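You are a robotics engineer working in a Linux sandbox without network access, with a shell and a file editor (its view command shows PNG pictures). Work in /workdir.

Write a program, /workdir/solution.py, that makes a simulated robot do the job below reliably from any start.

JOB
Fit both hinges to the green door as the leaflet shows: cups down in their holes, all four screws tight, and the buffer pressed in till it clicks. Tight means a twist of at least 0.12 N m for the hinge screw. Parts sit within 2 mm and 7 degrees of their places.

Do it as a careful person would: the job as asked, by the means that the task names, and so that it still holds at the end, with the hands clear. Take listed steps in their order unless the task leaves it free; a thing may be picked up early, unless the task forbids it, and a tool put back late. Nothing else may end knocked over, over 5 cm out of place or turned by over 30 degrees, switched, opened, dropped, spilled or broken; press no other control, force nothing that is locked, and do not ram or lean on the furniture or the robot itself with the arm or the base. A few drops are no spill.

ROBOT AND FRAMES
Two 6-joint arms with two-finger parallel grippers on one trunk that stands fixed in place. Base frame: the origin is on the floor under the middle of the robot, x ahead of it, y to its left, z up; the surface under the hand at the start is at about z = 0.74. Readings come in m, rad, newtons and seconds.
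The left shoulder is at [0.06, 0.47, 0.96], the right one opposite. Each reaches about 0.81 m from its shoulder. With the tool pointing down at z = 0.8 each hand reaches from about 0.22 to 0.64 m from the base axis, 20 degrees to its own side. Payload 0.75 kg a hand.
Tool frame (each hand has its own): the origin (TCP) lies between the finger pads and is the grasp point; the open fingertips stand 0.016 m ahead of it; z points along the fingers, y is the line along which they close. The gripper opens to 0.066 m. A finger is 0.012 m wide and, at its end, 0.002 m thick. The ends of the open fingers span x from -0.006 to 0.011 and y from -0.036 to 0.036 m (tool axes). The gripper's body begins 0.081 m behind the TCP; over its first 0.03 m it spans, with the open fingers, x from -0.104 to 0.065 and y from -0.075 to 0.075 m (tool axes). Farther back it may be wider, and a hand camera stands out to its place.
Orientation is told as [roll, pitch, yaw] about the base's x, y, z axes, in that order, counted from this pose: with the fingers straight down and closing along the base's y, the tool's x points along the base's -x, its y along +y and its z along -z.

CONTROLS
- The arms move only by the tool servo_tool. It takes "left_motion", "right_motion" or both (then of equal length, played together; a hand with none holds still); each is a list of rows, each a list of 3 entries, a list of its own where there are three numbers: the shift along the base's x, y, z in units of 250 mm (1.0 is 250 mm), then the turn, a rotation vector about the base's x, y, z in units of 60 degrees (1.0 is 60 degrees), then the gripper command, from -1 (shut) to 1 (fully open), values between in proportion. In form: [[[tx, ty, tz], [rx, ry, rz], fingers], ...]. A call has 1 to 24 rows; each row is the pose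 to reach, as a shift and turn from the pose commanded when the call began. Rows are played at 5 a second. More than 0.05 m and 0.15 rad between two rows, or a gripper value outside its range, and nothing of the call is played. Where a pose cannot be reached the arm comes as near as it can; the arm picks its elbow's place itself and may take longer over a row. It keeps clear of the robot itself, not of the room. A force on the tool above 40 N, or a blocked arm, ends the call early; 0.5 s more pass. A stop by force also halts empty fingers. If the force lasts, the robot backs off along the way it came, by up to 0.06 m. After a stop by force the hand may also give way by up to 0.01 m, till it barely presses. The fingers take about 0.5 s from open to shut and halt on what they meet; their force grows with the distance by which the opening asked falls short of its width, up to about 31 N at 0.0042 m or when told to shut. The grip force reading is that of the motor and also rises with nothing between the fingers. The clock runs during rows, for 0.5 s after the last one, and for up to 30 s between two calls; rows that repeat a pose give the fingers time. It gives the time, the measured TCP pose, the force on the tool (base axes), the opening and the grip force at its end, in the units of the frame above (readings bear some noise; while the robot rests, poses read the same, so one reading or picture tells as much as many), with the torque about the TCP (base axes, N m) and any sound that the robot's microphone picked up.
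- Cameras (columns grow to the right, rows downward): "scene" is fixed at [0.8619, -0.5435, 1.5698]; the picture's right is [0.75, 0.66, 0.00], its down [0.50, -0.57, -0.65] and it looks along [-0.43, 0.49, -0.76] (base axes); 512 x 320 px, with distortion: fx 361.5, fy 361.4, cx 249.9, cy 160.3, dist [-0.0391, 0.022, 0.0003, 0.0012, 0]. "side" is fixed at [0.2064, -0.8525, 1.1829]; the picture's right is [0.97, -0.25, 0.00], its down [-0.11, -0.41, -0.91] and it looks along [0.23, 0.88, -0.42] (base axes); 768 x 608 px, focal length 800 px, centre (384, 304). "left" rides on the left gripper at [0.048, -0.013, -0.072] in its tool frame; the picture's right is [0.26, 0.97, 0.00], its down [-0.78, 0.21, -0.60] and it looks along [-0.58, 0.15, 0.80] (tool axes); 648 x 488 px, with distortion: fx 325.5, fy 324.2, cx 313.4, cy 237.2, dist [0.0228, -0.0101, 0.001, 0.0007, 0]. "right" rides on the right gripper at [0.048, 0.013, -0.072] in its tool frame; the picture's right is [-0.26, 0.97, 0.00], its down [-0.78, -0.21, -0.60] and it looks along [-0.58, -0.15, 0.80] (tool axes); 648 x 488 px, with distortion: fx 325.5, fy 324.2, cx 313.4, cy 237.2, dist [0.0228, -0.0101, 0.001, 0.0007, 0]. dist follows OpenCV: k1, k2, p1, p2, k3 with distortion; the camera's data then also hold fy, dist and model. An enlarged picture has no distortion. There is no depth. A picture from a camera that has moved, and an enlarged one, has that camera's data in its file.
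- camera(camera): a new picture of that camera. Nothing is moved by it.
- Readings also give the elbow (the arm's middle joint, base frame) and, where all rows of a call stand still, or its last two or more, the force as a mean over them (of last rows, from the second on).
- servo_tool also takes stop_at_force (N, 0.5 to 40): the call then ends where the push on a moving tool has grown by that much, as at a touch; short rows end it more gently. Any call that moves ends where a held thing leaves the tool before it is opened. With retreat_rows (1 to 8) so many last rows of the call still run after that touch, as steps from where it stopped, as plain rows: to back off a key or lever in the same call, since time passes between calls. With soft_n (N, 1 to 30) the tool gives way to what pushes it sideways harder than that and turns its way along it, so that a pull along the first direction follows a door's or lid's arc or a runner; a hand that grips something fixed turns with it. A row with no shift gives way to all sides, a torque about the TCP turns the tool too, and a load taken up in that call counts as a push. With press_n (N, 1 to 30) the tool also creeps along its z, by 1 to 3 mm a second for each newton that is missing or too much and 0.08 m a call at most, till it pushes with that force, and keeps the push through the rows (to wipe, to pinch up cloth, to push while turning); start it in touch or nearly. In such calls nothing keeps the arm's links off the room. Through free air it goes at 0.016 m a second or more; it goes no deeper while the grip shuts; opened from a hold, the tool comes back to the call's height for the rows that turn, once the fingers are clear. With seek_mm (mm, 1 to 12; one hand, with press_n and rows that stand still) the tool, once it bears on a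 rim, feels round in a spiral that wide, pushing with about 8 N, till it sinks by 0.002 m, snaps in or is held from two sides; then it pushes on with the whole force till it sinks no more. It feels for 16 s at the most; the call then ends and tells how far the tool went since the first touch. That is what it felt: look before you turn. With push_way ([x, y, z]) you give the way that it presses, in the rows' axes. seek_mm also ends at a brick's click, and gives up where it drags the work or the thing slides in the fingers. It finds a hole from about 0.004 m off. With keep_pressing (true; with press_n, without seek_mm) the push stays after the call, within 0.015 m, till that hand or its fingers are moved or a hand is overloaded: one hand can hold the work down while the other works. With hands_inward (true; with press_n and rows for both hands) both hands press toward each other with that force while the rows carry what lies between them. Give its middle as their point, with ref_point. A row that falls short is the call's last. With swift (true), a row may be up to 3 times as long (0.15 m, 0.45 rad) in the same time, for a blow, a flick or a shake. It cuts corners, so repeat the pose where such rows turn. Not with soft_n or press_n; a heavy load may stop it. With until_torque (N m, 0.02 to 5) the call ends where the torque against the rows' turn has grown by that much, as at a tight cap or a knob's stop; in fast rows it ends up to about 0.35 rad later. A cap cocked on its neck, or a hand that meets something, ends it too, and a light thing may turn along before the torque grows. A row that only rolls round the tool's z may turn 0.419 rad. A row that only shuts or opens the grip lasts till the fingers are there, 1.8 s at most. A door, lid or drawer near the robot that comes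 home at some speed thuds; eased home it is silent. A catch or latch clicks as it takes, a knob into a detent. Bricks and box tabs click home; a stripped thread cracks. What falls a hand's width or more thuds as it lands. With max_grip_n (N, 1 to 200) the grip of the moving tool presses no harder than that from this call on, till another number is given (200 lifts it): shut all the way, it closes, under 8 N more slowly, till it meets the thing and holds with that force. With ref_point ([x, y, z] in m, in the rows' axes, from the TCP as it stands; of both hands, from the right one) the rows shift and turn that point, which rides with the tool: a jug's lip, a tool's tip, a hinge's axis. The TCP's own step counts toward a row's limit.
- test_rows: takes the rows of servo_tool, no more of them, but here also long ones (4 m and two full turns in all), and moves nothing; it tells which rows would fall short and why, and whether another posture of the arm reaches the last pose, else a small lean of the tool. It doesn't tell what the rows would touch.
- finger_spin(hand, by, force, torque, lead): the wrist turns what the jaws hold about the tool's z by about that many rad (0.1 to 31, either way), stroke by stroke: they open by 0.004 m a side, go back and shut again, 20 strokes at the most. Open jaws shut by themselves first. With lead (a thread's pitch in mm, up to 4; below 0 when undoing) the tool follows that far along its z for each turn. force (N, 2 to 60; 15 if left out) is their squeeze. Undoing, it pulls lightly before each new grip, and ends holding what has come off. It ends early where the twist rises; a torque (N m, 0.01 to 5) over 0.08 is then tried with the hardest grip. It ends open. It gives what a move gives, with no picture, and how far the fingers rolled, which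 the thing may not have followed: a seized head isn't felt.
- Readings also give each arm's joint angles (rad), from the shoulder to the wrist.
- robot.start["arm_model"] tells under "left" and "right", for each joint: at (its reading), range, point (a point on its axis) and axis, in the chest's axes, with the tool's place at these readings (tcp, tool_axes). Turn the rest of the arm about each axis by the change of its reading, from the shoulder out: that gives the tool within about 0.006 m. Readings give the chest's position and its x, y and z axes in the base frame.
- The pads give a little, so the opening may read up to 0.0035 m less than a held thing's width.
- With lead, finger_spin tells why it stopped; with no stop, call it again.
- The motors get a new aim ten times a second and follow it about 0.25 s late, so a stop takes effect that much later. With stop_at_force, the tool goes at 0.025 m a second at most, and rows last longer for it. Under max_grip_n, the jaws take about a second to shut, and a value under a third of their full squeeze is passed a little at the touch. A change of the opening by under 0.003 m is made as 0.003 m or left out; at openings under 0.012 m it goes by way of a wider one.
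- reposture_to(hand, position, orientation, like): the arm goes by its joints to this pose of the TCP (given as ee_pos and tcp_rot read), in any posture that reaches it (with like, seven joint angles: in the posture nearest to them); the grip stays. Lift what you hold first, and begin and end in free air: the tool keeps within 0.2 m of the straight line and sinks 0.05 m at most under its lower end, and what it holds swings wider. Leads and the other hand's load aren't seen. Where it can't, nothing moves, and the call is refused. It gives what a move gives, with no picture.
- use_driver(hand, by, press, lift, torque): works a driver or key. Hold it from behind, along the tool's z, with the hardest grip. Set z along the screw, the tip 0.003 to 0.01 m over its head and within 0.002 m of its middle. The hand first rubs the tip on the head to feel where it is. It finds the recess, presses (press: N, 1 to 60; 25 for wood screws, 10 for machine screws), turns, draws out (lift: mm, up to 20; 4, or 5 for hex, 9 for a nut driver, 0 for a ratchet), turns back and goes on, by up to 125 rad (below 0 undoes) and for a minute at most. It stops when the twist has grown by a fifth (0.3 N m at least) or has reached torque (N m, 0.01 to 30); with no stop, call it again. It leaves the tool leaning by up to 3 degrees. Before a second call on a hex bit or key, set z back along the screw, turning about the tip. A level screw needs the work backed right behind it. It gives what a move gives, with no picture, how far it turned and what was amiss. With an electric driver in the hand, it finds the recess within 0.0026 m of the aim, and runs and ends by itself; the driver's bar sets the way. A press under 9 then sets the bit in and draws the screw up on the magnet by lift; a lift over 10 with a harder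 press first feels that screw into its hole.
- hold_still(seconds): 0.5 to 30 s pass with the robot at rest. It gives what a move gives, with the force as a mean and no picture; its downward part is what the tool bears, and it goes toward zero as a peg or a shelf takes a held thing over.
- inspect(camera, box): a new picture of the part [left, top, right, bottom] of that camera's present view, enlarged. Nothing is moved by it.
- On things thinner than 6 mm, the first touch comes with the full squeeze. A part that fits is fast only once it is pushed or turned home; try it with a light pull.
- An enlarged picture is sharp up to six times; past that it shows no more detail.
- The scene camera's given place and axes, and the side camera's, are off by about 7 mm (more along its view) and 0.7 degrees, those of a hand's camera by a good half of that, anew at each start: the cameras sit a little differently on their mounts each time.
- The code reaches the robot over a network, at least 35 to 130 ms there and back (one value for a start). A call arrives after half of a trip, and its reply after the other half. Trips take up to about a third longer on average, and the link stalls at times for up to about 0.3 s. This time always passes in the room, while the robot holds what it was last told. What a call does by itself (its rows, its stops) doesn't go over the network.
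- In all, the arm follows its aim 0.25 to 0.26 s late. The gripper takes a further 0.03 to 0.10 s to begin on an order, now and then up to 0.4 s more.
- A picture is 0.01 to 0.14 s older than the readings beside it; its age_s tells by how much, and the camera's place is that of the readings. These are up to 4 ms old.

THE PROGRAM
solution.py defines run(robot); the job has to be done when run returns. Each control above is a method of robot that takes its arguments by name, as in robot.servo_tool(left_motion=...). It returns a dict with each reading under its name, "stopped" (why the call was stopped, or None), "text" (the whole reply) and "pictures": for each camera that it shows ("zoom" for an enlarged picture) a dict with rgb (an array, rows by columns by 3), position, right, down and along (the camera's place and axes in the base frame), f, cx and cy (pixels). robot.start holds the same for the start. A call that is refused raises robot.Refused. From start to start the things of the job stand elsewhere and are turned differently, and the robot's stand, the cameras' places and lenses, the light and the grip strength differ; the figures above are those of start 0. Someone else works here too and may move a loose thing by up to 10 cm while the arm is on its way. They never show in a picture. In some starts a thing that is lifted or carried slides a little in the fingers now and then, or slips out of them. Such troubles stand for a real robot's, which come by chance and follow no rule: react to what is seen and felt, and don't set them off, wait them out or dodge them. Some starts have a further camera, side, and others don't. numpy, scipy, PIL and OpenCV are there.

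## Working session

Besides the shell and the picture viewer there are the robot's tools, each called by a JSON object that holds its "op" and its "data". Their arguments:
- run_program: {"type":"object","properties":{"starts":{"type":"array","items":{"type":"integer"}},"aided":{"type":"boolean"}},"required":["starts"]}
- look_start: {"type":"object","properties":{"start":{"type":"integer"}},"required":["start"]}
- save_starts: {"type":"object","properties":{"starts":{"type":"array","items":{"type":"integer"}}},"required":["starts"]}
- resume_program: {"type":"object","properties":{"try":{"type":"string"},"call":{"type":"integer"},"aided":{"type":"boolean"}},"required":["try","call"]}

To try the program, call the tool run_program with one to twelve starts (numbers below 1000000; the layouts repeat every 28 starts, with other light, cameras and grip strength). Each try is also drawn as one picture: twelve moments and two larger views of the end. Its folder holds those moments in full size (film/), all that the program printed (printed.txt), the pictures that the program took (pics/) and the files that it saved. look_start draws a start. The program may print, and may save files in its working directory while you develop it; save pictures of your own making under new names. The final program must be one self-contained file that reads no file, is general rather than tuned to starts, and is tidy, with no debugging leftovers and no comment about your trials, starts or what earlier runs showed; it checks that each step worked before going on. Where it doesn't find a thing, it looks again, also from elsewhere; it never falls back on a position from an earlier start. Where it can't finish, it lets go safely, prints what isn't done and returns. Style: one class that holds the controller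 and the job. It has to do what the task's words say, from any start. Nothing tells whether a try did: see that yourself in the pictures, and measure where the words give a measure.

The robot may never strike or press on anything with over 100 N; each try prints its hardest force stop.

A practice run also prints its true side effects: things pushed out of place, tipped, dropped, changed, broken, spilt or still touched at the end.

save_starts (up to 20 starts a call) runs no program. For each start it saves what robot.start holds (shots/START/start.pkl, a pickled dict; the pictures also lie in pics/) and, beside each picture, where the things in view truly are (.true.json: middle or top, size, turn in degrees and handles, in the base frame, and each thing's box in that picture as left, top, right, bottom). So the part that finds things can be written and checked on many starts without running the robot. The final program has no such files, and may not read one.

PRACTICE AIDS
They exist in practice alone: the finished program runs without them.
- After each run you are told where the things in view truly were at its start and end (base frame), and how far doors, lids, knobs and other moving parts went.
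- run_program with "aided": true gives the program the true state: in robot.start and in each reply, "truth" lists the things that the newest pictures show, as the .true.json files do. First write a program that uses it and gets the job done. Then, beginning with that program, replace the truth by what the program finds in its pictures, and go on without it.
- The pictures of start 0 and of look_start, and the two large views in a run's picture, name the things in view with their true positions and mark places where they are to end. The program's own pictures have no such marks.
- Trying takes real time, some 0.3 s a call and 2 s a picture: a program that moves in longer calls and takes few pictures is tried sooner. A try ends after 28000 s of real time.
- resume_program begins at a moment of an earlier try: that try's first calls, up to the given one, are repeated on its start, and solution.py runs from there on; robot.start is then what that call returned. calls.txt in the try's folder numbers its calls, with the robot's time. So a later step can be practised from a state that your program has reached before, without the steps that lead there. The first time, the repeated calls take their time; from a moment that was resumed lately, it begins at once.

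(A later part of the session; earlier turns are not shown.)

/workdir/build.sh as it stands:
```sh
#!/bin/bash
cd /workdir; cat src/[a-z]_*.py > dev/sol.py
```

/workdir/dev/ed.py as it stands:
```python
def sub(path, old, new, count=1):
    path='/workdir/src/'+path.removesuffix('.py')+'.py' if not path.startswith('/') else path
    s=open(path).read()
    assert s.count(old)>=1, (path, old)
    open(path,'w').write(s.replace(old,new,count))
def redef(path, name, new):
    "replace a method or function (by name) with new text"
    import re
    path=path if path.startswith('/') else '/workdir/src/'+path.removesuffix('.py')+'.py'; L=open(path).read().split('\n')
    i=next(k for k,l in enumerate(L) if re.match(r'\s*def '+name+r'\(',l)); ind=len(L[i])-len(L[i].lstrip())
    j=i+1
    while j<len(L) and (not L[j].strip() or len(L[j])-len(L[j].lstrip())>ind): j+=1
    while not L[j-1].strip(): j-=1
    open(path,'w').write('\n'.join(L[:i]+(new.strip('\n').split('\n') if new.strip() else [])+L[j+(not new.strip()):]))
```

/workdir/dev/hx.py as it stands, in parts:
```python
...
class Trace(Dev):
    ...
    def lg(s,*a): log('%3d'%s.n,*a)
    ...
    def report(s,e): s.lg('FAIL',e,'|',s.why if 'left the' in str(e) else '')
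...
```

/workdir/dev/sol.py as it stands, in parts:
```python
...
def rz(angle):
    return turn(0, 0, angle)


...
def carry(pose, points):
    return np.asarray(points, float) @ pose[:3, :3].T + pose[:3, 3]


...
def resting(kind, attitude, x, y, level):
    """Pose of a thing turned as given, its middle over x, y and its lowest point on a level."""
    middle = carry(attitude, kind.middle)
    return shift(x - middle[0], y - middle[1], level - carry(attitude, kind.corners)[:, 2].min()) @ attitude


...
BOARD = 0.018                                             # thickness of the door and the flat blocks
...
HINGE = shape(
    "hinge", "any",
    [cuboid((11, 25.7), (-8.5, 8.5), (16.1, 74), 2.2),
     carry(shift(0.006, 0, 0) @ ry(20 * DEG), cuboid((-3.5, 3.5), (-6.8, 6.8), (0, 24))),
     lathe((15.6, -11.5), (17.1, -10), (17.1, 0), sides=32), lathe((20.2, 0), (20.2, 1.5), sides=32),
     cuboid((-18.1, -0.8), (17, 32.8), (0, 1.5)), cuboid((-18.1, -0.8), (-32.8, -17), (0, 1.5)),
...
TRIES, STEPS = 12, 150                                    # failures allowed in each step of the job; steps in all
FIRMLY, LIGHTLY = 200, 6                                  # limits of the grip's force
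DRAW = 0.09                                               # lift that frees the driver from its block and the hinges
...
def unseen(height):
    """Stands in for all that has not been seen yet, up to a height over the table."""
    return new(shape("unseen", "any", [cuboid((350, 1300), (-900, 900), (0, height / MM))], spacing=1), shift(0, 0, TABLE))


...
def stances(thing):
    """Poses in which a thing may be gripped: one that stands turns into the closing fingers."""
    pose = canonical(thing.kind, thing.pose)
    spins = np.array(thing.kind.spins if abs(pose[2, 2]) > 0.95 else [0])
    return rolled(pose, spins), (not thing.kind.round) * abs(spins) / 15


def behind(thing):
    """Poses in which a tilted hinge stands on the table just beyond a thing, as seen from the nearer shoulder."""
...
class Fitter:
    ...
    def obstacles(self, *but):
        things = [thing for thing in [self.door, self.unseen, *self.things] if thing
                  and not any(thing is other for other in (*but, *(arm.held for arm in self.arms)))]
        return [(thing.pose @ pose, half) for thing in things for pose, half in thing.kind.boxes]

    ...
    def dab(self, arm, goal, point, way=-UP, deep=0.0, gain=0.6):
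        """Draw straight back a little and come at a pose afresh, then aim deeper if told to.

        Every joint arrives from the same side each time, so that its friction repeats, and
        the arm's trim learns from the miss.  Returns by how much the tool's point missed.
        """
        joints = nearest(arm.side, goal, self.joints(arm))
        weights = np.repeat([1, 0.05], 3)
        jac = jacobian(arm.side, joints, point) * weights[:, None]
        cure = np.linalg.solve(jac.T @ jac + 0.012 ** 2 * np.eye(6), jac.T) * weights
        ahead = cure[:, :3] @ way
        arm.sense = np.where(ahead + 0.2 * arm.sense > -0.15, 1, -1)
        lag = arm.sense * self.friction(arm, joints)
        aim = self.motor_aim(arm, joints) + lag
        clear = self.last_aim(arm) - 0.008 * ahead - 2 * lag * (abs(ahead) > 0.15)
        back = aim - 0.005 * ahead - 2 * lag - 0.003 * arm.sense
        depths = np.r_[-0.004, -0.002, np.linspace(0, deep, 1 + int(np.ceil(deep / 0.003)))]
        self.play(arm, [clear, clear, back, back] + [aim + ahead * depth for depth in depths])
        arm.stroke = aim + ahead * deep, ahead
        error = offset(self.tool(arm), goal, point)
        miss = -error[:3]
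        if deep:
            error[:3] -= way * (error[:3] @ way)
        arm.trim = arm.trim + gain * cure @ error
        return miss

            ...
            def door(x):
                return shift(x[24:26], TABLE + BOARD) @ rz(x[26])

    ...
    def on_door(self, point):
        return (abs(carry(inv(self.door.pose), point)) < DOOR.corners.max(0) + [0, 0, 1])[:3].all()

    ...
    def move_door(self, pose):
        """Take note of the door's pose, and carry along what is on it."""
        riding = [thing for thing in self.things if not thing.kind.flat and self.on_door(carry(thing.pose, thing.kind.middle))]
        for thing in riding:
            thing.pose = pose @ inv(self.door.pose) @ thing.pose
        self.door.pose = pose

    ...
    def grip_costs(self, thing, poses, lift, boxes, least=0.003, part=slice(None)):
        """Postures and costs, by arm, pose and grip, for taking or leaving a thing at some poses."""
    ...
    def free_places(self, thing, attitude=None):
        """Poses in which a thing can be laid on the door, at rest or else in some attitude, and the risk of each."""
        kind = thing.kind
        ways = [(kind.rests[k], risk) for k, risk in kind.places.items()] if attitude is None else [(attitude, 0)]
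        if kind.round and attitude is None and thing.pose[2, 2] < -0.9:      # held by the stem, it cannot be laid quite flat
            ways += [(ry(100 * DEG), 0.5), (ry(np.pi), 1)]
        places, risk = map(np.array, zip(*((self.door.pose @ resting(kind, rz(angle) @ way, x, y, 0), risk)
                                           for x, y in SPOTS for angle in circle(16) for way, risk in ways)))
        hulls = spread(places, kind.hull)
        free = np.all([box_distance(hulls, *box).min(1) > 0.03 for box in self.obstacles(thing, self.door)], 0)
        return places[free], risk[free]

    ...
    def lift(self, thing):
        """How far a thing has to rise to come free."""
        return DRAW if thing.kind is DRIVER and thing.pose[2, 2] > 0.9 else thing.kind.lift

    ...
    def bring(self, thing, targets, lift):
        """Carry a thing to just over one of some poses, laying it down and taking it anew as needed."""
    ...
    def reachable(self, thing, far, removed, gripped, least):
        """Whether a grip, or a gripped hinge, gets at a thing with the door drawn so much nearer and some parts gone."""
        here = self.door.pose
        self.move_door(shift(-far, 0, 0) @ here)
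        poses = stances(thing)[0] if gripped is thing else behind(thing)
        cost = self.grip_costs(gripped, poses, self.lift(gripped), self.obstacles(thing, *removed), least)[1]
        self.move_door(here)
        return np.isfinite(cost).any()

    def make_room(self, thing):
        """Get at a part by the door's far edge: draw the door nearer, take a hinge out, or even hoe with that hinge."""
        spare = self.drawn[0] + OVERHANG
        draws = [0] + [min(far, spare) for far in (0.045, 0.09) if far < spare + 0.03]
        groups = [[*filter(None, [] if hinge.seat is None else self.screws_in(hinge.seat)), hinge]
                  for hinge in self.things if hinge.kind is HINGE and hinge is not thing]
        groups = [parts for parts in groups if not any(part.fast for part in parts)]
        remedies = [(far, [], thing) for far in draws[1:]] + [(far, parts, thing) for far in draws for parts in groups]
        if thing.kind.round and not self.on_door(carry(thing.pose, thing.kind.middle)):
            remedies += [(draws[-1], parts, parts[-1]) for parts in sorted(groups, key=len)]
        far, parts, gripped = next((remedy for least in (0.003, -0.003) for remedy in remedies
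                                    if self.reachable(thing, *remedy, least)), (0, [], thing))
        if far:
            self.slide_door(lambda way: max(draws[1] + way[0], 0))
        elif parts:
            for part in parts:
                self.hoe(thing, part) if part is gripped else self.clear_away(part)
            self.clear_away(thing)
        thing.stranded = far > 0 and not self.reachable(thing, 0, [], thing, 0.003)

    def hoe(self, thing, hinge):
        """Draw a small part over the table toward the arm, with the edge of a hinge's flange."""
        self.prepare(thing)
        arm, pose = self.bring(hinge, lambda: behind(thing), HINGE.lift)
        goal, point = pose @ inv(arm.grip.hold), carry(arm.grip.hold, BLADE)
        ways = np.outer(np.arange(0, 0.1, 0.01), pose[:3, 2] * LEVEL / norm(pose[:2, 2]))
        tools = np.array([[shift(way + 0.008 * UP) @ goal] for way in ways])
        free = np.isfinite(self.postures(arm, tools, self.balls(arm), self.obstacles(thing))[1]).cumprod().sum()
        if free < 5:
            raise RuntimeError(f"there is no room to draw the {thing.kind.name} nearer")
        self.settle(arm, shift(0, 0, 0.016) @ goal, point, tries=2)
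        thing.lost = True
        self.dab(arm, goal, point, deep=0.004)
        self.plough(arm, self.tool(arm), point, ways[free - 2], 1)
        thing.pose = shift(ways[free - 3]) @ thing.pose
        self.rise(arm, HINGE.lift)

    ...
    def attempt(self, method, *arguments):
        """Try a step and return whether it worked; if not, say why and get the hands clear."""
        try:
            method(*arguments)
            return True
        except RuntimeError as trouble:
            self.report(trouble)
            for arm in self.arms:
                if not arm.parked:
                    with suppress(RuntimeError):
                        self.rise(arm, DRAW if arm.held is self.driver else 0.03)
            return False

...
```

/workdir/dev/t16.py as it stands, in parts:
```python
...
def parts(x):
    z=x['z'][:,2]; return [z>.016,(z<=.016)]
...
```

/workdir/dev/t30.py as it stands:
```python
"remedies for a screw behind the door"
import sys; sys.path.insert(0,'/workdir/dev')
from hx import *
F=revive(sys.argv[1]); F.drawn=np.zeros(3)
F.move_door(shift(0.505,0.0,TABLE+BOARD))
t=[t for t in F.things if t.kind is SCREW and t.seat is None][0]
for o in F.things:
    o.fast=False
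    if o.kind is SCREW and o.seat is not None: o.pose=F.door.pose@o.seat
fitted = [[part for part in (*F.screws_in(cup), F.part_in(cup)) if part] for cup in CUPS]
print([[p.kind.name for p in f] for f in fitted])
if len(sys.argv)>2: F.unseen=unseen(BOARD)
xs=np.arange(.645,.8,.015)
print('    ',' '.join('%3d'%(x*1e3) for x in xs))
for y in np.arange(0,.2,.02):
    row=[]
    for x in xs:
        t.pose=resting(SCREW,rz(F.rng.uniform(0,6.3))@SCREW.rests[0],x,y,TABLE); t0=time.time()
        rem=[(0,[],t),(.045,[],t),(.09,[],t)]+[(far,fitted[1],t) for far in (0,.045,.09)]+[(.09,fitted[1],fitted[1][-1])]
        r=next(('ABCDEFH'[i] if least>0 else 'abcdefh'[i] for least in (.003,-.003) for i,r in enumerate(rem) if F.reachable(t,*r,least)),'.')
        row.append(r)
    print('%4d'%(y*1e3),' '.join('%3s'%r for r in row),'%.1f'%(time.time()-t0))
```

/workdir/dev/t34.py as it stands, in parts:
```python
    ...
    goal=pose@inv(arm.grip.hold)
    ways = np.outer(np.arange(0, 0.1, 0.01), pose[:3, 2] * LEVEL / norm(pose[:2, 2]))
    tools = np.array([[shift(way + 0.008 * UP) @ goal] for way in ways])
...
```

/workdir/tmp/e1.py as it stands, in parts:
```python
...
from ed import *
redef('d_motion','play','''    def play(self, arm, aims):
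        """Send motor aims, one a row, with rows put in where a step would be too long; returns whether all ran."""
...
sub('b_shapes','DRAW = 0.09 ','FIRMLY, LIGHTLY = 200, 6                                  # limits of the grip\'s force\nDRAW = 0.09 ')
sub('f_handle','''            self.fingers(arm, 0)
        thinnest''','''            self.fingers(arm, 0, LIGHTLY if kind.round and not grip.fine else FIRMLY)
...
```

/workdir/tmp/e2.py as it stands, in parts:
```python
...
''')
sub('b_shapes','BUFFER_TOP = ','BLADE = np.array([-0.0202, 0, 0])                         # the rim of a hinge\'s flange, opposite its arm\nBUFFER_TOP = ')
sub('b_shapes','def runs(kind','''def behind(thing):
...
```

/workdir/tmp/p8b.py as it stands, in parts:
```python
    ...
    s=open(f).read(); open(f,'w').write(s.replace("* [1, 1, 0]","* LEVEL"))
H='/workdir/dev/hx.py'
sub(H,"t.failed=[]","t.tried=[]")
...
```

```bash
cd /workdir && cat > /tmp/e.py <<'EOF'
import sys; sys.path.insert(0,'/workdir/dev')
from ed import *
sub('b_shapes','FIRMLY, LIGHTLY = 200, 6 ','FIRMLY, LIGHTLY = 200, 13')
sub('g_job','''        poses = stances(thing)[0] if gripped is thing else behind(thing)
        cost = self.grip_costs(gripped, poses, self.lift(gripped), self.obstacles(thing, *removed), least)[1]
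        self.move_door(here)
''','''        poses, self.unseen = (stances(thing)[0], None) if gripped is thing else (behind(thing), unseen(BOARD))
        cost = self.grip_costs(gripped, poses, self.lift(gripped), self.obstacles(thing, *removed), least)[1]
        self.unseen = None
        self.move_door(here)
''')
sub('g_job','''for parts in sorted(groups, key=len)]''','''for parts in sorted(groups, key=len)
                         if self.on_door(carry(parts[-1].pose, HINGE.middle))]''')
sub('g_job','''        arm, pose = self.bring(hinge, lambda: behind(thing), HINGE.lift)
''','''        self.unseen = unseen(BOARD)                       # on its way, the hand has to pass over the door
        try:
            arm, pose = self.bring(hinge, lambda: behind(thing), HINGE.lift)
        finally:
            self.unseen = None
''')
sub('g_job','np.arange(0, 0.1, 0.01), pose[:3, 2]','np.arange(0.01, 0.1, 0.01), pose[:3, 2]')
sub('g_job','if free < 5:','if free < 4:')
sub('f_handle','''        places, risk = map(np.array, zip(*((self.door.pose @ resting(kind, rz(angle) @ way, x, y, 0), risk)
                                           for x, y in SPOTS for angle in circle(16) for way, risk in ways)))
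''','''        spots = [(x, y, 3 * (x + self.drawn[0] < -0.12)) for x, y in SPOTS]      # near the table's edge, it might fall
        places, risk = map(np.array, zip(*((self.door.pose @ resting(kind, rz(angle) @ way, x, y, 0), risk + brink)
                                           for x, y, brink in spots for angle in circle(16) for way, risk in ways)))
''')
sub('f_handle','for box in self.obstacles(thing, self.door)], 0)','for box in self.obstacles(thing, self.door, self.unseen)], 0)')
sub('d_motion','np.r_[-0.004, -0.002, np.linspace','np.r_[-0.004, -0.004, -0.002, np.linspace')
sub('g_job','''        except RuntimeError as trouble:
            self.report''','''        except (RuntimeError, ValueError) as trouble:
            self.report''')
EOF
python /tmp/e.py && ./build.sh; grep -n "def report" -A6 dev/hx.py; python dev/t30.py 065_start233; which black yapf autopep8 pyflakes flake8 pycodestyle
```

```text
121:    def report(s,e): s.lg('FAIL',e,'|',s.why if 'left the' in str(e) else '')
122-    def follow(s,arm,path):
123-        st=Record(path=np.array(path),q0=s.joints(arm),side=arm.side,balls=s.balls(arm),boxes=s.obstacles(),n=s.n)
124-        try: return super().follow(arm,path)
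125-        except RuntimeError as e:
126-            st.q1=s.joints(arm); st.text=s.readings['text']; save('stop%d'%s.n,st); raise
127-    def attempt(s,m,*a):
[['screw', 'hinge'], ['screw', 'screw', 'hinge']]
     645 660 675 690 705 720 735 750 765 780 795
   0   H   H   h   .   .   .   .   .   .   .   . 0.1
  20   H   H   H   h   .   .   .   .   .   .   . 0.1
  40   H   H   H   H   h   .   .   .   .   .   . 0.1
  60   E   H   H   H   H   .   .   .   .   .   . 0.1
  80   E   H   H   H   H   H   .   .   .   .   . 0.1
 100   E   E   F   H   H   H   H   .   .   .   . 0.1
 120   C   C   C   H   H   H   H   h   .   .   . 0.1
 140   B   B   B   C   B   H   H   H   .   .   . 0.1
 160   B   B   B   C   B   H   H   H   H   .   . 0.1
 180   B   B   B   A   B   A   H   H   H   .   . 0.1which: no black in (/usr/local/sbin:/usr/local/bin:/usr/sbin:/usr/bin:/sbin:/bin)
which: no yapf in (/usr/local/sbin:/usr/local/bin:/usr/sbin:/usr/bin:/sbin:/bin)
which: no autopep8 in (/usr/local/sbin:/usr/local/bin:/usr/sbin:/usr/bin:/sbin:/bin)
which: no pyflakes in (/usr/local/sbin:/usr/local/bin:/usr/sbin:/usr/bin:/sbin:/bin)
which: no flake8 in (/usr/local/sbin:/usr/local/bin:/usr/sbin:/usr/bin:/sbin:/bin)
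which: no pycodestyle in (/usr/local/sbin:/usr/local/bin:/usr/sbin:/usr/bin:/sbin:/bin)
```

```bash
cd /workdir && cat > /tmp/e.py <<'EOF'
import sys; sys.path.insert(0,'/workdir/dev')
from ed import *
sub('/workdir/dev/hx.py',"""    def report(s,e): s.lg('FAIL',e,'|',s.why if 'left the' in str(e) else '')""","""    def report(s,e): s.lg('FAIL',e,'|',s.why if 'left the' in str(e) else '' if isinstance(e,RuntimeError) else traceback.format_exc()[-900:])""")
EOF
python /tmp/e.py; echo '{291:(.66,.02),293:(.68,.1),298:(.675,-.045)}' > dev/drops.txt; cp dev/exp_drop.py dev/exp.py; cat solution.py; cat build.sh; cat dev/hx.py | head -150
```

```text
import sys; sys.path.insert(0,'/workdir/dev')
exec(open('/workdir/dev/exp.py').read())
#!/bin/bash
cd /workdir; cat src/[a-z]_*.py > dev/sol.py
import pickle,time,json,glob,traceback,os
from sol import *
import sol
np.set_printoptions(linewidth=200,suppress=True,precision=2)
def sheet(ims,name='a',cols=4,w=384):
    ims=[cv2.resize(np.ascontiguousarray(i if i.ndim==3 else np.dstack([i]*3)),(w,int(round(w*ims[0].shape[0]/ims[0].shape[1]))),interpolation=cv2.INTER_AREA) for i in ims]
    while len(ims)%cols: ims.append(ims[0]*0)
    cv2.imwrite('/workdir/tmp/'+name+'.png',np.vstack([np.hstack(ims[i:i+cols]) for i in range(0,len(ims),cols)])[...,::-1])
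def log(*a):
    with open('log.txt','a') as f: print(*a,file=f)
def save(n,o): pickle.dump(o,open(n+'.pkl','wb'))
def load(n): return pickle.load(open(n,'rb'))
def start_no(): return int(os.getcwd().split('start')[-1])
def truths(s):
    th={}
    for f in glob.glob(f'/workdir/shots/{s%28}/pics/*.true.json'):
        for t in json.load(open(f))['things']: th[(t['name'],tuple(t['centre']))]=t
    return list(th.values())
def offline(V):
    F=Fitter.__new__(Fitter); F.things=[]; F.table=F.door=F.unseen=None; F.rng=np.random.default_rng(0)
    F.arms=[Record(name=n,side=s,bias=np.zeros(6),mount=np.eye(4),camera=CAMERA[n],zero=np.zeros(6),views=v,held=None,opening=OPEN,trim=np.zeros(6),sense=0) for (n,s),v in zip(SIDES.items(),V)]; return F
def draw(p,kind,T,im=None,col=(255,0,0)):
    im=p.rgb.copy() if im is None else im
    for u in edges(p,kind,T)[1]:
        if abs(u).max()<3000: cv2.circle(im,tuple(u.round().astype(int).tolist()),1,col,-1)
    return im
def true_pose(t):
    c=np.array(t['centre']); n=t['name']
    if n=='concealed hinge': K,A=HINGE,rz((t['yaw']+90)*DEG)@ry(t['tilt']*DEG)
    elif n=='hinge screw': K,A=SCREW,rz(t['yaw']*DEG)@ry(t['tilt']*DEG)
    elif n=='door buffer': K,A=BUFFER,rz(t['yaw']*DEG)@ry(t['tilt']*DEG)
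    elif n=='electric cross screwdriver': return DRIVER,shift(c-[0,0,.153])@rz((t['yaw']+90)*DEG)
    elif n=='hinge block': return HINGE_BLOCK,shift(c[:2],TABLE)@rz((t['yaw']+90)*DEG)
    elif n=='screw block': return SCREW_BLOCK,shift(c[:2],TABLE)@rz((t['yaw']+90)*DEG)
    elif n=='wall unit door': return DOOR,shift(c[:2],TABLE+BOARD)@rz((t['yaw']+90)*DEG)
    else: return None,None
    return K,shift(c-carry(A,K.middle))@A
class Dev(Fitter):
    """harness: remembers truths and pictures"""
    def __init__(s,robot):
        s.th={}; s.dabs=[]; s.pics=[]; s.n=0; super().__init__(robot); s.t0=time.time()
    def call(s,c,**a):
        r=super().call(c,**a); s.n+=1; s.why=(r.get('stopped'),r.get('left_width'),r.get('right_width'))
        if c=='inspect' and 'truth' in r: s.now=r['truth']
        return r
    def picture(s,arm,point=None,size=None):
        p=super().picture(arm,point,size); s.pics.append(p); p.truth=getattr(s,'now',[]); p.point=point; p.arm=arm.name; p.n=s.n; return p
    def err(s,thing,truth=None):
        c=[(norm(carry(T,K.middle)-carry(thing.pose,K.middle)),T,t) for t in (truth or s.pics[-1].truth) for K,T in [true_pose(t)] if K is thing.kind]
        if not c: return 'no truth'
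        d,T,t=min(c,key=lambda c:c[0]); K=thing.kind
        ang=np.arccos(np.clip(T[:3,2]@thing.pose[:3,2],-1,1))/DEG
        return '%s d=%s axis %.1f yaw %.1f (tilt %s)'%(K.name,((carry(thing.pose,K.middle)-carry(T,K.middle))*1e3).round(1),ang,((heading(thing.pose)-heading(T))/DEG+180)%360-180,t['tilt'])
    def dump(s,name='state'):
        for a in s.arms: a.views=[]
        save(name,Record(arms=s.arms,things=s.things,door=s.door,driver=s.driver,block=s.block,n=s.n,dabs=s.dabs,drawn=s.drawn,table=s.table))
def relink(S):
    K={k.name:k for k in (DOOR,HINGE,SCREW,BUFFER,DRIVER,TOOL_BLOCK,HINGE_BLOCK,SCREW_BLOCK,LEAFLET)}
    for t in S.things+[S.door]: t.kind=K[t.kind.name]; t.tried=[]; t.lost=getattr(t,'lost',False); t.fast=getattr(t,'fast',False); t.stranded=False
    return S
import functools
def traced(cls,*names):
    for n in names:
        def mk(f,n):
            def g(s,*a,**k):
                r=f(s,*a,**k); getattr(s,'on_'+n)(r,*a,**k); return r
            return g
        setattr(cls,n,mk(getattr(cls,n),n))
def mm(v): return (np.asarray(v)*1e3).round(1)
class Trace(Dev):
    verbose=True
    def lg(s,*a): log('%3d'%s.n,*a)
    def tag(s,*items):
        s.pics[-1].over=getattr(s.pics[-1],'over',[])+[(k.name,T) for k,T in items if T is not None]
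    def on_examine(s,r,arm,thing,point,*a,**k):
        s.tag((thing.kind,thing.pose))
        if not r or s.unseen is None and len(s.things)>11: s.lg('examine',thing.kind.name,mm(point).round(),r,'%.2f'%thing.score)
    def refine(s,p,thing):
        T=thing.pose; r=super().refine(p,thing); s.tag((thing.kind,thing.pose)); m=thing.kind.middle
        s.lg('refine',thing.kind.name,r,'%.2f'%thing.score,'moved %.0f axis %.0f spin %.0f'%(1e3*norm(carry(T,m)-carry(thing.pose,m)),angle_between(T,thing.pose)/DEG,heading(inv(T)@thing.pose)/DEG),'pic',len(s.pics)-1); return r
    def on_check_hold(s,r,arm,*a):
        s.tag((arm.held.kind,s.pics[-1].tool@arm.grip.hold)); x=untwist(shift(-arm.grip.point)@arm.grip.hold@arm.grip.tool@shift(arm.grip.point))
        s.lg('hold',r,'%.2f'%arm.held.score,'w %.1f'%(s.width(arm)*1e3),(x[:3]/DEG).round(1),mm(x[3:]),'' if arm.grip.fine else 'ROUGH','pic',len(s.pics)-1)
    def on_fit_door(s,r,*a,**k): s.tag((DOOR,s.door.pose)); s.lg('door',r,'%.2f'%s.door.score,mm(s.door.pose[:2,3]),'%.2f'%(heading(s.door.pose)/DEG)+s.__dict__.pop('turn',''),'pic',len(s.pics)-1)
    def on_fit_hole(s,r,*a): s.on_fit_door(r)
    def on_choose_grip(s,r,thing,fg): arm,g,T,q=r; s.lg('grip',thing.kind.name,arm.name,'fine' if g.fine else 'rough','z',g.tool[:3,2].round(2),'x',g.tool[:3,0].round(1),'q',q.round(1))
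    def on_dab(s,r,arm,goal,point,way=None,deep=0,**k):
        s.dabs.append((arm.name,goal,np.array(point),way,deep,k.get('gain',.6),r,arm.trim.copy(),s.joints(arm),arm.held and arm.held.kind.name,s.n))
        if s.verbose: s.lg('   dab',mm(r),'deep',deep,s.readings.get('sounds') or '')
    def on_fingers(s,r,arm,opening,*a):
        if opening==0 and not arm.held: s.lg('   shut w %.1f'%(s.width(arm)*1e3))
    def on_servo(s,r,arm,*a,**k):
        if not r: s.lg('SHORT',[l for l in s.readings['text'].split('\n') if 'reach' in l],s.joints(arm).round(2))
    def on_take_aim(s,r,arm,*a): s.lg('take_aim',arm.jolted)
    def on_find_driver(s,r,*a):
        s.tag((DRIVER,s.driver.pose),(BLOCK_ALONE,s.block.pose)); s.lg('driver %.2f block %.2f'%(s.driver.score,s.block.score),s.err(s.driver),'block turn %.1f'%((heading(s.block.pose)-heading(s.driver.pose))/DEG),'pic',len(s.pics)-1)
    def on_spot_driver(s,r,*a): s.lg('spot',mm(r[:2,3]))
    def on_survey(s,r): s.lg('survey',[s.err(t,truths(start_no())) for t in s.things+[s.door] if t.kind.flat or t.kind is HINGE])
    def on_set_down(s,r,arm,*a): s.lg('set down')
    def tr(s,name,near):
        c=[t for t in s.pics[-1].truth if t['name']==name]
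        return min(((t['centre'],t['tilt']) for t in c),key=lambda t:norm(np.array(t[0])-near),default=None)
    def on_tip_over(s,r,arm,hole,*a): s.lg('tip',None if r is None else mm(r),s.tr('hinge screw' if arm.held.kind is SCREW else 'door buffer',s.tool(arm)[:3,3]))
    def on_stands(s,r,arm,t,*a): s.tag((t.kind,t.pose)); s.lg('stands',r,'%.2f'%t.score,(t.error[:2]/DEG).round(1),mm(t.error[3:]),s.tr('hinge screw' if t.kind is SCREW else 'door buffer',t.pose[:3,3]),'pic',len(s.pics)-1)
    def on_aim_bit(s,r,arm,t):
        T=s.pics[-1].tool@arm.grip.hold; s.tag((BIT,T),(SCREW,t.pose)); s.lg('aim',r,'bit %.2f screw %.2f'%(s.driver.score,t.score),mm(T[:3,3]-carry(t.pose,RECESS)),'pic',len(s.pics)-1)
    def on_bear_down(s,r,arm,goal,point,force,*a):
        if s.verbose: s.lg('   bear',force,'sank %.1f'%(r*1e3),mm(offset(goal,s.tool(arm),point)[:3]),'F',s.readings[arm.name+'_wrist_force'],s.readings[arm.name+'_ft_torque'][2],*[l for l in s.readings['text'].split('\n') if 'heard' in l.lower()])
    def on_push(s,r,arm,goal,point,force,*a,**k):
        if force<0: s.lg('   pull',force,mm(offset(goal,s.tool(arm),point)),'F',s.readings[arm.name+'_wrist_force'],s.readings[arm.name+'_ft_torque'])
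        if getattr(s,'pl',None): s.lg('   plough',mm(offset(s.pl[0],s.tool(arm),point)[:3]),'lead',mm((goal-s.pl[0])[:3,3]),'F',s.readings[arm.name+'_wrist_force'])
    def plough(s,arm,goal,point,way,force):
        s.lg('plough',arm.name,mm(carry(goal,point)),mm(way),goal[:3,2].round(2)); s.pl=(goal,)
        try: super().plough(arm,goal,point,way,force)
        finally: s.pl=None
    def on_press_on(s,r,arm,d): s.lg('   press_on %.1f'%(d*1e3))
    def on_feel_level(s,r,arm,*a): s.lg('   level',mm(arm.bias))
    def on_shove(s,r,arm,goal): s.lg('   shove',mm(offset(goal,s.tool(arm))))
    def on_fit_flange(s,r,p,h,*a): s.tag((HINGE,h.pose)); s.turn=' hinge %.1f %s'%(heading(h.seat)/DEG,[t['yaw']+90 for t in p.truth if t['name']=='wall unit door' or t['name']=='concealed hinge' and norm(t['centre']-h.pose[:3,3])<.06])
    def on_seated(s,r,h,cup,*a): s.tag((HINGE,h.pose)); e=getattr(h,'error',np.zeros(6)); s.lg('seated',r,'%.2f'%h.score,(e[:3]/DEG).round(1),mm(e[3:]),[ (t['centre'],t['yaw'],t['tilt']) for t in s.pics[-1].truth if t['name'] in ('concealed hinge','wall unit door')])
    def report(s,e): s.lg('FAIL',e,'|',s.why if 'left the' in str(e) else '' if isinstance(e,RuntimeError) else traceback.format_exc()[-900:])
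    def follow(s,arm,path):
        st=Record(path=np.array(path),q0=s.joints(arm),side=arm.side,balls=s.balls(arm),boxes=s.obstacles(),n=s.n)
        try: return super().follow(arm,path)
        except RuntimeError as e:
            st.q1=s.joints(arm); st.text=s.readings['text']; save('stop%d'%s.n,st); raise
    def attempt(s,m,*a):
        if s.n>getattr(s,"limit",1100): sol.TRIES=0; raise SystemError('call limit')
        s.lg('STEP',next((p[0] for p in s.pending() if p[1]==m),''),m.__name__,'t=%.0f real=%.0f'%(s.readings['t'],time.time()-s.t0))
        r=super().attempt(m,*a); s.flush(); return r
    def flush(s):
        for i,p in enumerate(s.pics):
            if p is not None and not getattr(p,'stored',0):
                p.stored=1; q=Record(**{**vars(p),'cache':{}}); q.rgb=cv2.imencode('.jpg',p.rgb,[1,95])[1]; save('p%03d'%i,q)
            if p is not None and i<len(s.pics)-2: s.pics[i]=None
    def restore(s,path):
        S=relink(load(path)); lens=[a.lens for a in s.arms]
        s.arms,s.things,s.door,s.driver,s.block,s.n=S.arms,S.things,S.door,S.driver,S.block,S.n; s.drawn=getattr(S,'drawn',s.drawn)
    def __init__(s,robot):
        if 'left' not in robot.start.get('pictures',{}): robot.start.setdefault('pictures',{}).update(left=None,right=None)
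        super().__init__(robot)
    def check(s,name):
        pics,s.pics=s.pics,[]; s.dump(name); s.pics=pics; s.lg('CHECKPOINT',name)
traced(Trace,'fit_hole','press_on','push','shove','fit_flange','find_driver','spot_driver','survey','fingers','servo','take_aim','examine','check_hold','fit_door','choose_grip','dab','set_down','seated','tip_over','stands','aim_bit','bear_down')
def pic(run,i):
    p=load(glob.glob(f'/workdir/runs/{run}*')[0]+'/p%03d.pkl'%i); p.rgb=cv2.imdecode(p.rgb,1); return p
def show(run,idx,cols=4,w=480):
    K={k.name:k for k in (DOOR,HINGE,SCREW,BUFFER,DRIVER,BIT,TOOL_BLOCK,BLOCK_ALONE)}; ims=[]
    for i in idx:
        r,i=i if isinstance(i,tuple) else (run,i)
```

{"op": "run_program", "data": {"starts": [291,293,298,294,300,301], "aided": true}}

```text
start 291: the program ran to its end; ended at 2616 s after 1147 calls; force stops 1, the hardest at 47 N; side effects: dr screw1 on the floor; dr screw3 on the floor; dr door is still touched; picture: runs/067_start291/film.png
truly, at the start (base frame, m): concealed hinge middle [0.38, 0.458, 0.762], turned 98.0 degrees; concealed hinge middle [0.679, 0.295, 0.783], turned 138.0 degrees; hinge screw middle [0.379, -0.405, 0.744], turned -116.0 degrees; hinge screw middle [0.347, -0.276, 0.744], turned 87.0 degrees; hinge screw middle [0.351, -0.228, 0.744], turned 63.0 degrees; hinge screw middle [0.38, -0.221, 0.744], turned 114.0 degrees; door buffer middle [0.448, -0.37, 0.748], turned 59.0 degrees; wall unit door middle [0.505, 0.0, 0.749], turned -90.0 degrees; electric cross screwdriver middle [0.657, -0.319, 0.899], turned -121.0 degrees; cross screwdriver middle [0.615, -0.392, 0.841], turned -121.0 degrees; screw block middle [0.445, -0.3, 0.749], turned -90.0 degrees;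 way bar (green end pushed in: it drives in; red: o middle [0.653, -0.317, 0.848], slid to 0.005 (shut -0.005, open 0.005); electric cross screwdriver shaft middle [0.657, -0.32, 0.795], turned to -0.0 degrees (shut 0.0, open 360.0); tool block middle [0.636, -0.357, 0.775], turned -121.0 degrees; hinge block middle [0.504, 0.351, 0.749], turned -95.0 degrees
truly, at the end (base frame, m): concealed hinge middle [0.506, 0.021, 0.796], turned -116.0 degrees; concealed hinge middle [0.398, -0.182, 0.804], turned -117.0 degrees; hinge screw middle [0.376, -0.199, 0.782], turned -176.0 degrees; hinge screw middle [0.318, -0.138, 0.004], turned 40.0 degrees; hinge screw middle [0.484, 0.004, 0.773], turned 106.0 degrees; hinge screw middle [0.459, -0.109, 0.004], turned 75.0 degrees; door buffer middle [0.448, -0.37, 0.748], turned 59.0 degrees; hinge block middle [0.504, 0.351, 0.749], turned -95.0 degrees; wall unit door middle [0.354, -0.031, 0.758], turned -118.0 degrees; screw block middle [0.445, -0.3, 0.749], turned -90.0 degrees; cross screwdriver middle [0.615, -0.392, 0.841], turned -121.0 degrees
truly, parts that move: way bar (green end pushed in: it drives in; red: o slides from -5 (shut) to 5 (open) mm: 5 at the start, 5 to 5 on the way, 5 at the end; electric cross screwdriver shaft turns from 0 (shut) to 360 (open) degrees: -0 at the start, -0 to -0 on the way, -0 at the end

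start 293: the program ran to its end; ended at 5289 s after 1123 calls; force stops 0; side effects: dr screw2 on the floor; picture: runs/067_start293/film.png
truly, at the start (base frame, m): concealed hinge middle [0.628, 0.43, 0.783], turned 177.0 degrees; concealed hinge middle [0.382, 0.347, 0.763], turned 64.0 degrees; hinge screw middle [0.587, -0.362, 0.744], turned -77.0 degrees; hinge screw middle [0.344, -0.066, 0.744], turned 97.0 degrees; hinge screw middle [0.325, -0.154, 0.744], turned -135.0 degrees; hinge screw middle [0.563, -0.257, 0.744], turned -42.0 degrees; door buffer middle [0.516, -0.365, 0.748], turned 103.0 degrees; screw block middle [0.445, -0.3, 0.749], turned -90.0 degrees; wall unit door middle [0.505, 0.0, 0.749], turned -90.0 degrees; electric cross screwdriver middle [0.724, -0.257, 0.899], turned -52.0 degrees; way bar (green end pushed in: it drives in; red: o middle [0.721, -0.26, 0.848], slid to 0.005 (shut -0.005, open 0.005); hinge block middle [0.552, 0.303, 0.749], turned -97.0 degrees; electric cross screwdriver shaft middle [0.725, -0.257, 0.795], turned to -0.0 degrees (shut 0.0, open 360.0)
truly, at the end (base frame, m): concealed hinge middle [0.521, 0.121, 0.789], turned -92.0 degrees; concealed hinge middle [0.491, 0.115, 0.782], turned -39.0 degrees; hinge screw middle [0.431, -0.051, 0.762], turned -100.0 degrees; hinge screw middle [0.647, 0.16, 0.748], turned 164.0 degrees; hinge screw middle [0.522, 0.397, 0.004], turned -88.0 degrees; hinge screw middle [0.508, 0.097, 0.766], turned 150.0 degrees; door buffer middle [0.516, -0.365, 0.748], turned 103.0 degrees; hinge block middle [0.552, 0.303, 0.749], turned -97.0 degrees; wall unit door middle [0.41, 0.006, 0.749], turned -90.0 degrees; screw block middle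 [0.445, -0.3, 0.749], turned -90.0 degrees; leaflet middle [0.841, 0.098, 0.873], turned -93.0 degrees
truly, parts that move: way bar (green end pushed in: it drives in; red: o slides from -5 (shut) to 5 (open) mm: 5 at the start, 5 to 5 on the way, 5 at the end; electric cross screwdriver shaft turns from 0 (shut) to 360 (open) degrees: -0 at the start, -0 to -0 on the way, -0 at the end

start 298: the program ran to its end; ended at 2372 s after 1106 calls; force stops 0; side effects: none; picture: runs/067_start298/film.png
truly, at the start (base frame, m): concealed hinge middle [0.378, 0.278, 0.783], turned 98.0 degrees; concealed hinge middle [0.709, 0.339, 0.783], turned -28.0 degrees; hinge screw middle [0.341, -0.26, 0.744], turned -159.0 degrees; hinge screw middle [0.588, -0.243, 0.744], turned -151.0 degrees; hinge screw middle [0.516, -0.459, 0.744], turned -167.0 degrees; hinge screw middle [0.325, -0.147, 0.744], turned -161.0 degrees; door buffer middle [0.53, -0.294, 0.748], turned -15.0 degrees; screw block middle [0.445, -0.3, 0.749], turned -90.0 degrees; wall unit door middle [0.505, 0.0, 0.749], turned -90.0 degrees; electric cross screwdriver middle [0.671, -0.279, 0.899], turned -63.0 degrees; way bar (green end pushed in: it drives in; red: o middle [0.667, -0.281, 0.848], slid to 0.005 (shut -0.005, open 0.005); cross screwdriver middle [0.71, -0.353, 0.841], turned -63.0 degrees; hinge block middle [0.515, 0.31, 0.749], turned -90.0 degrees; electric cross screwdriver shaft middle [0.672, -0.279, 0.795], turned to -0.0 degrees (shut 0.0, open 360.0); tool block middle [0.691, -0.317, 0.775], turned -63.0 degrees
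truly, at the end (base frame, m): concealed hinge middle [0.614, -0.045, 0.789], turned -78.0 degrees; concealed hinge middle [0.566, 0.18, 0.789], turned -80.0 degrees; hinge screw middle [0.596, -0.024, 0.755], turned 75.0 degrees; hinge screw middle [0.559, 0.154, 0.755], turned -35.0 degrees; hinge screw middle [0.549, 0.201, 0.755], turned 46.0 degrees; hinge screw middle [0.606, -0.071, 0.755], turned 149.0 degrees; door buffer middle [0.379, 0.022, 0.76], turned 174.0 degrees; wall unit door middle [0.482, 0.044, 0.749], turned -78.0 degrees; screw block middle [0.445, -0.3, 0.749], turned -90.0 degrees; hinge block middle [0.515, 0.318, 0.749], turned -87.0 degrees; way bar (green end pushed in: it drives in; red: o middle [0.664, -0.282, 0.848], slid to 0.005 (shut -0.005, open 0.005); electric cross screwdriver middle [0.668, -0.278, 0.899], turned -55.0 degrees; leaflet middle [0.802, 0.057, 0.873], turned -76.0 degrees
truly, parts that move: way bar (green end pushed in: it drives in; red: o slides from -5 (shut) to 5 (open) mm: 5 at the start, 5 to 5 on the way, 5 at the end; electric cross screwdriver shaft turns from 0 (shut) to 360 (open) degrees: -0 at the start, -10796.9 to 0.9 on the way, -10796.7 at the end

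start 294: the program ran to its end; ended at 1525 s after 665 calls; force stops 0; side effects: none; picture: runs/067_start294/film.png
truly, at the start (base frame, m): concealed hinge middle [0.707, 0.359, 0.783], turned 108.0 degrees; concealed hinge middle [0.389, 0.484, 0.783], turned -155.0 degrees; hinge screw middle [0.352, 0.126, 0.744], turned 47.0 degrees; hinge screw middle [0.335, -0.057, 0.744], turned 162.0 degrees; hinge screw middle [0.334, -0.03, 0.744], turned -127.0 degrees; hinge screw middle [0.517, -0.33, 0.744], turned -124.0 degrees; door buffer middle [0.559, -0.234, 0.748], turned -170.0 degrees; screw block middle [0.445, -0.25, 0.749], turned -90.0 degrees; wall unit door middle [0.505, 0.05, 0.749], turned -90.0 degrees; electric cross screwdriver middle [0.636, -0.243, 0.899], turned -80.0 degrees; hinge block middle [0.515, 0.36, 0.749], turned -90.0 degrees; way bar (green end pushed in: it drives in; red: o middle [0.631, -0.244, 0.848], slid to 0.005 (shut -0.005, open 0.005); electric cross screwdriver shaft middle [0.636, -0.243, 0.795], turned to -0.0 degrees (shut 0.0, open 360.0); cross screwdriver middle [0.651, -0.325, 0.841], turned -80.0 degrees; tool block middle [0.644, -0.284, 0.775], turned -80.0 degrees
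truly, at the end (base frame, m): concealed hinge middle [0.616, -0.068, 0.789], turned -89.0 degrees; concealed hinge middle [0.617, 0.162, 0.789], turned -91.0 degrees; hinge screw middle [0.605, 0.138, 0.755], turned 73.0 degrees; hinge screw middle [0.604, -0.044, 0.755], turned -159.0 degrees; hinge screw middle [0.605, 0.186, 0.755], turned 61.0 degrees; hinge screw middle [0.603, -0.092, 0.755], turned 124.0 degrees; door buffer middle [0.401, 0.049, 0.758], turned -109.0 degrees; screw block middle [0.445, -0.25, 0.749], turned -90.0 degrees; hinge block middle [0.515, 0.36, 0.749], turned -90.0 degrees
truly, parts that move: way bar (green end pushed in: it drives in; red: o slides from -5 (shut) to 5 (open) mm: 5 at the start, 5 to 5 on the way, 5 at the end; electric cross screwdriver shaft turns from 0 (shut) to 360 (open) degrees: -0 at the start, -8082.3 to -0 on the way, -8082.1 at the end

start 300: the program ran to its end; ended at 1509 s after 684 calls; force stops 0; side effects: none; picture: runs/067_start300/film.png
truly, at the start (base frame, m): concealed hinge middle [0.397, 0.18, 0.789], turned -94.0 degrees; concealed hinge middle [0.414, 0.33, 0.783], turned 93.0 degrees; hinge screw middle [0.344, -0.247, 0.744], turned -159.0 degrees; hinge screw middle [0.487, -0.56, 0.744], turned 161.0 degrees; hinge screw middle [0.605, -0.425, 0.744], turned -85.0 degrees; hinge screw middle [0.58, -0.387, 0.744], turned -64.0 degrees; door buffer middle [0.526, -0.412, 0.748], turned -6.0 degrees; screw block middle [0.445, -0.4, 0.749], turned -90.0 degrees; wall unit door middle [0.505, -0.1, 0.749], turned -90.0 degrees; hinge block middle [0.444, 0.177, 0.749], turned -94.0 degrees; electric cross screwdriver middle [0.708, -0.382, 0.899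], turned -88.0 degrees; cross screwdriver middle [0.712, -0.465, 0.841], turned -88.0 degrees; way bar (green end pushed in: it drives in; red: o middle [0.703, -0.382, 0.848], slid to 0.005 (shut -0.005, open 0.005); electric cross screwdriver shaft middle [0.709, -0.382, 0.795], turned to -0.0 degrees (shut 0.0, open 360.0); tool block middle [0.711, -0.424, 0.775], turned -88.0 degrees
truly, at the end (base frame, m): concealed hinge middle [0.618, -0.201, 0.789], turned -90.0 degrees; concealed hinge middle [0.616, 0.029, 0.789], turned -90.0 degrees; hinge screw middle [0.603, 0.004, 0.755], turned 78.0 degrees; hinge screw middle [0.605, -0.178, 0.755], turned 67.0 degrees; hinge screw middle [0.603, 0.052, 0.755], turned 49.0 degrees; hinge screw middle [0.605, -0.226, 0.755], turned 95.0 degrees; door buffer middle [0.401, -0.088, 0.758], turned -12.0 degrees; screw block middle [0.442, -0.399, 0.749], turned -90.0 degrees
truly, parts that move: way bar (green end pushed in: it drives in; red: o slides from -5 (shut) to 5 (open) mm: 5 at the start, 5 to 5 on the way, 5 at the end; electric cross screwdriver shaft turns from 0 (shut) to 360 (open) degrees: -0 at the start, -10220.5 to 0.1 on the way, -10220.5 at the end

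start 301: the program ran to its end; ended at 1362 s after 617 calls; force stops 0; side effects: none; picture: runs/067_start301/film.png
truly, at the start (base frame, m): concealed hinge middle [0.413, 0.346, 0.789], turned -57.0 degrees; concealed hinge middle [0.712, 0.348, 0.783], turned 177.0 degrees; hinge screw middle [0.533, -0.346, 0.744], turned -130.0 degrees; hinge screw middle [0.363, -0.318, 0.744], turned -51.0 degrees; hinge screw middle [0.34, -0.22, 0.744], turned -124.0 degrees; hinge screw middle [0.549, -0.234, 0.744], turned 5.0 degrees; door buffer middle [0.335, -0.105, 0.748], turned 166.0 degrees; screw block middle [0.445, -0.25, 0.749], turned -90.0 degrees; electric cross screwdriver middle [0.613, -0.236, 0.899], turned -80.0 degrees; way bar (green end pushed in: it drives in; red: o middle [0.608, -0.237, 0.848], slid to 0.005 (shut -0.005, open 0.005); wall unit door middle [0.505, 0.05, 0.749], turned -90.0 degrees; cross screwdriver middle [0.629, -0.318, 0.841], turned -80.0 degrees; electric cross screwdriver shaft middle [0.613, -0.236, 0.795], turned to -0.0 degrees (shut 0.0, open 360.0); tool block middle [0.621, -0.278, 0.775], turned -80.0 degrees; hinge block middle [0.452, 0.372, 0.749], turned -57.0 degrees
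truly, at the end (base frame, m): concealed hinge middle [0.617, 0.162, 0.789], turned -91.0 degrees; concealed hinge middle [0.613, -0.067, 0.789], turned -90.0 degrees; hinge screw middle [0.6, -0.091, 0.755], turned 71.0 degrees; hinge screw middle [0.601, -0.043, 0.755], turned 71.0 degrees; hinge screw middle [0.605, 0.187, 0.755], turned -46.0 degrees; hinge screw middle [0.605, 0.139, 0.755], turned 45.0 degrees; door buffer middle [0.4, 0.051, 0.758], turned -142.0 degrees; hinge block middle [0.452, 0.372, 0.749], turned -57.0 degrees; screw block middle [0.445, -0.25, 0.749], turned -90.0 degrees; cross screwdriver middle [0.628, -0.318, 0.841], turned -79.0 degrees
truly, parts that move: way bar (green end pushed in: it drives in; red: o slides from -5 (shut) to 5 (open) mm: 5 at the start, 5 to 5 on the way, 5 at the end; electric cross screwdriver shaft turns from 0 (shut) to 360 (open) degrees: -0 at the start, -7898.1 to 0.9 on the way, -7898.1 at the end
```

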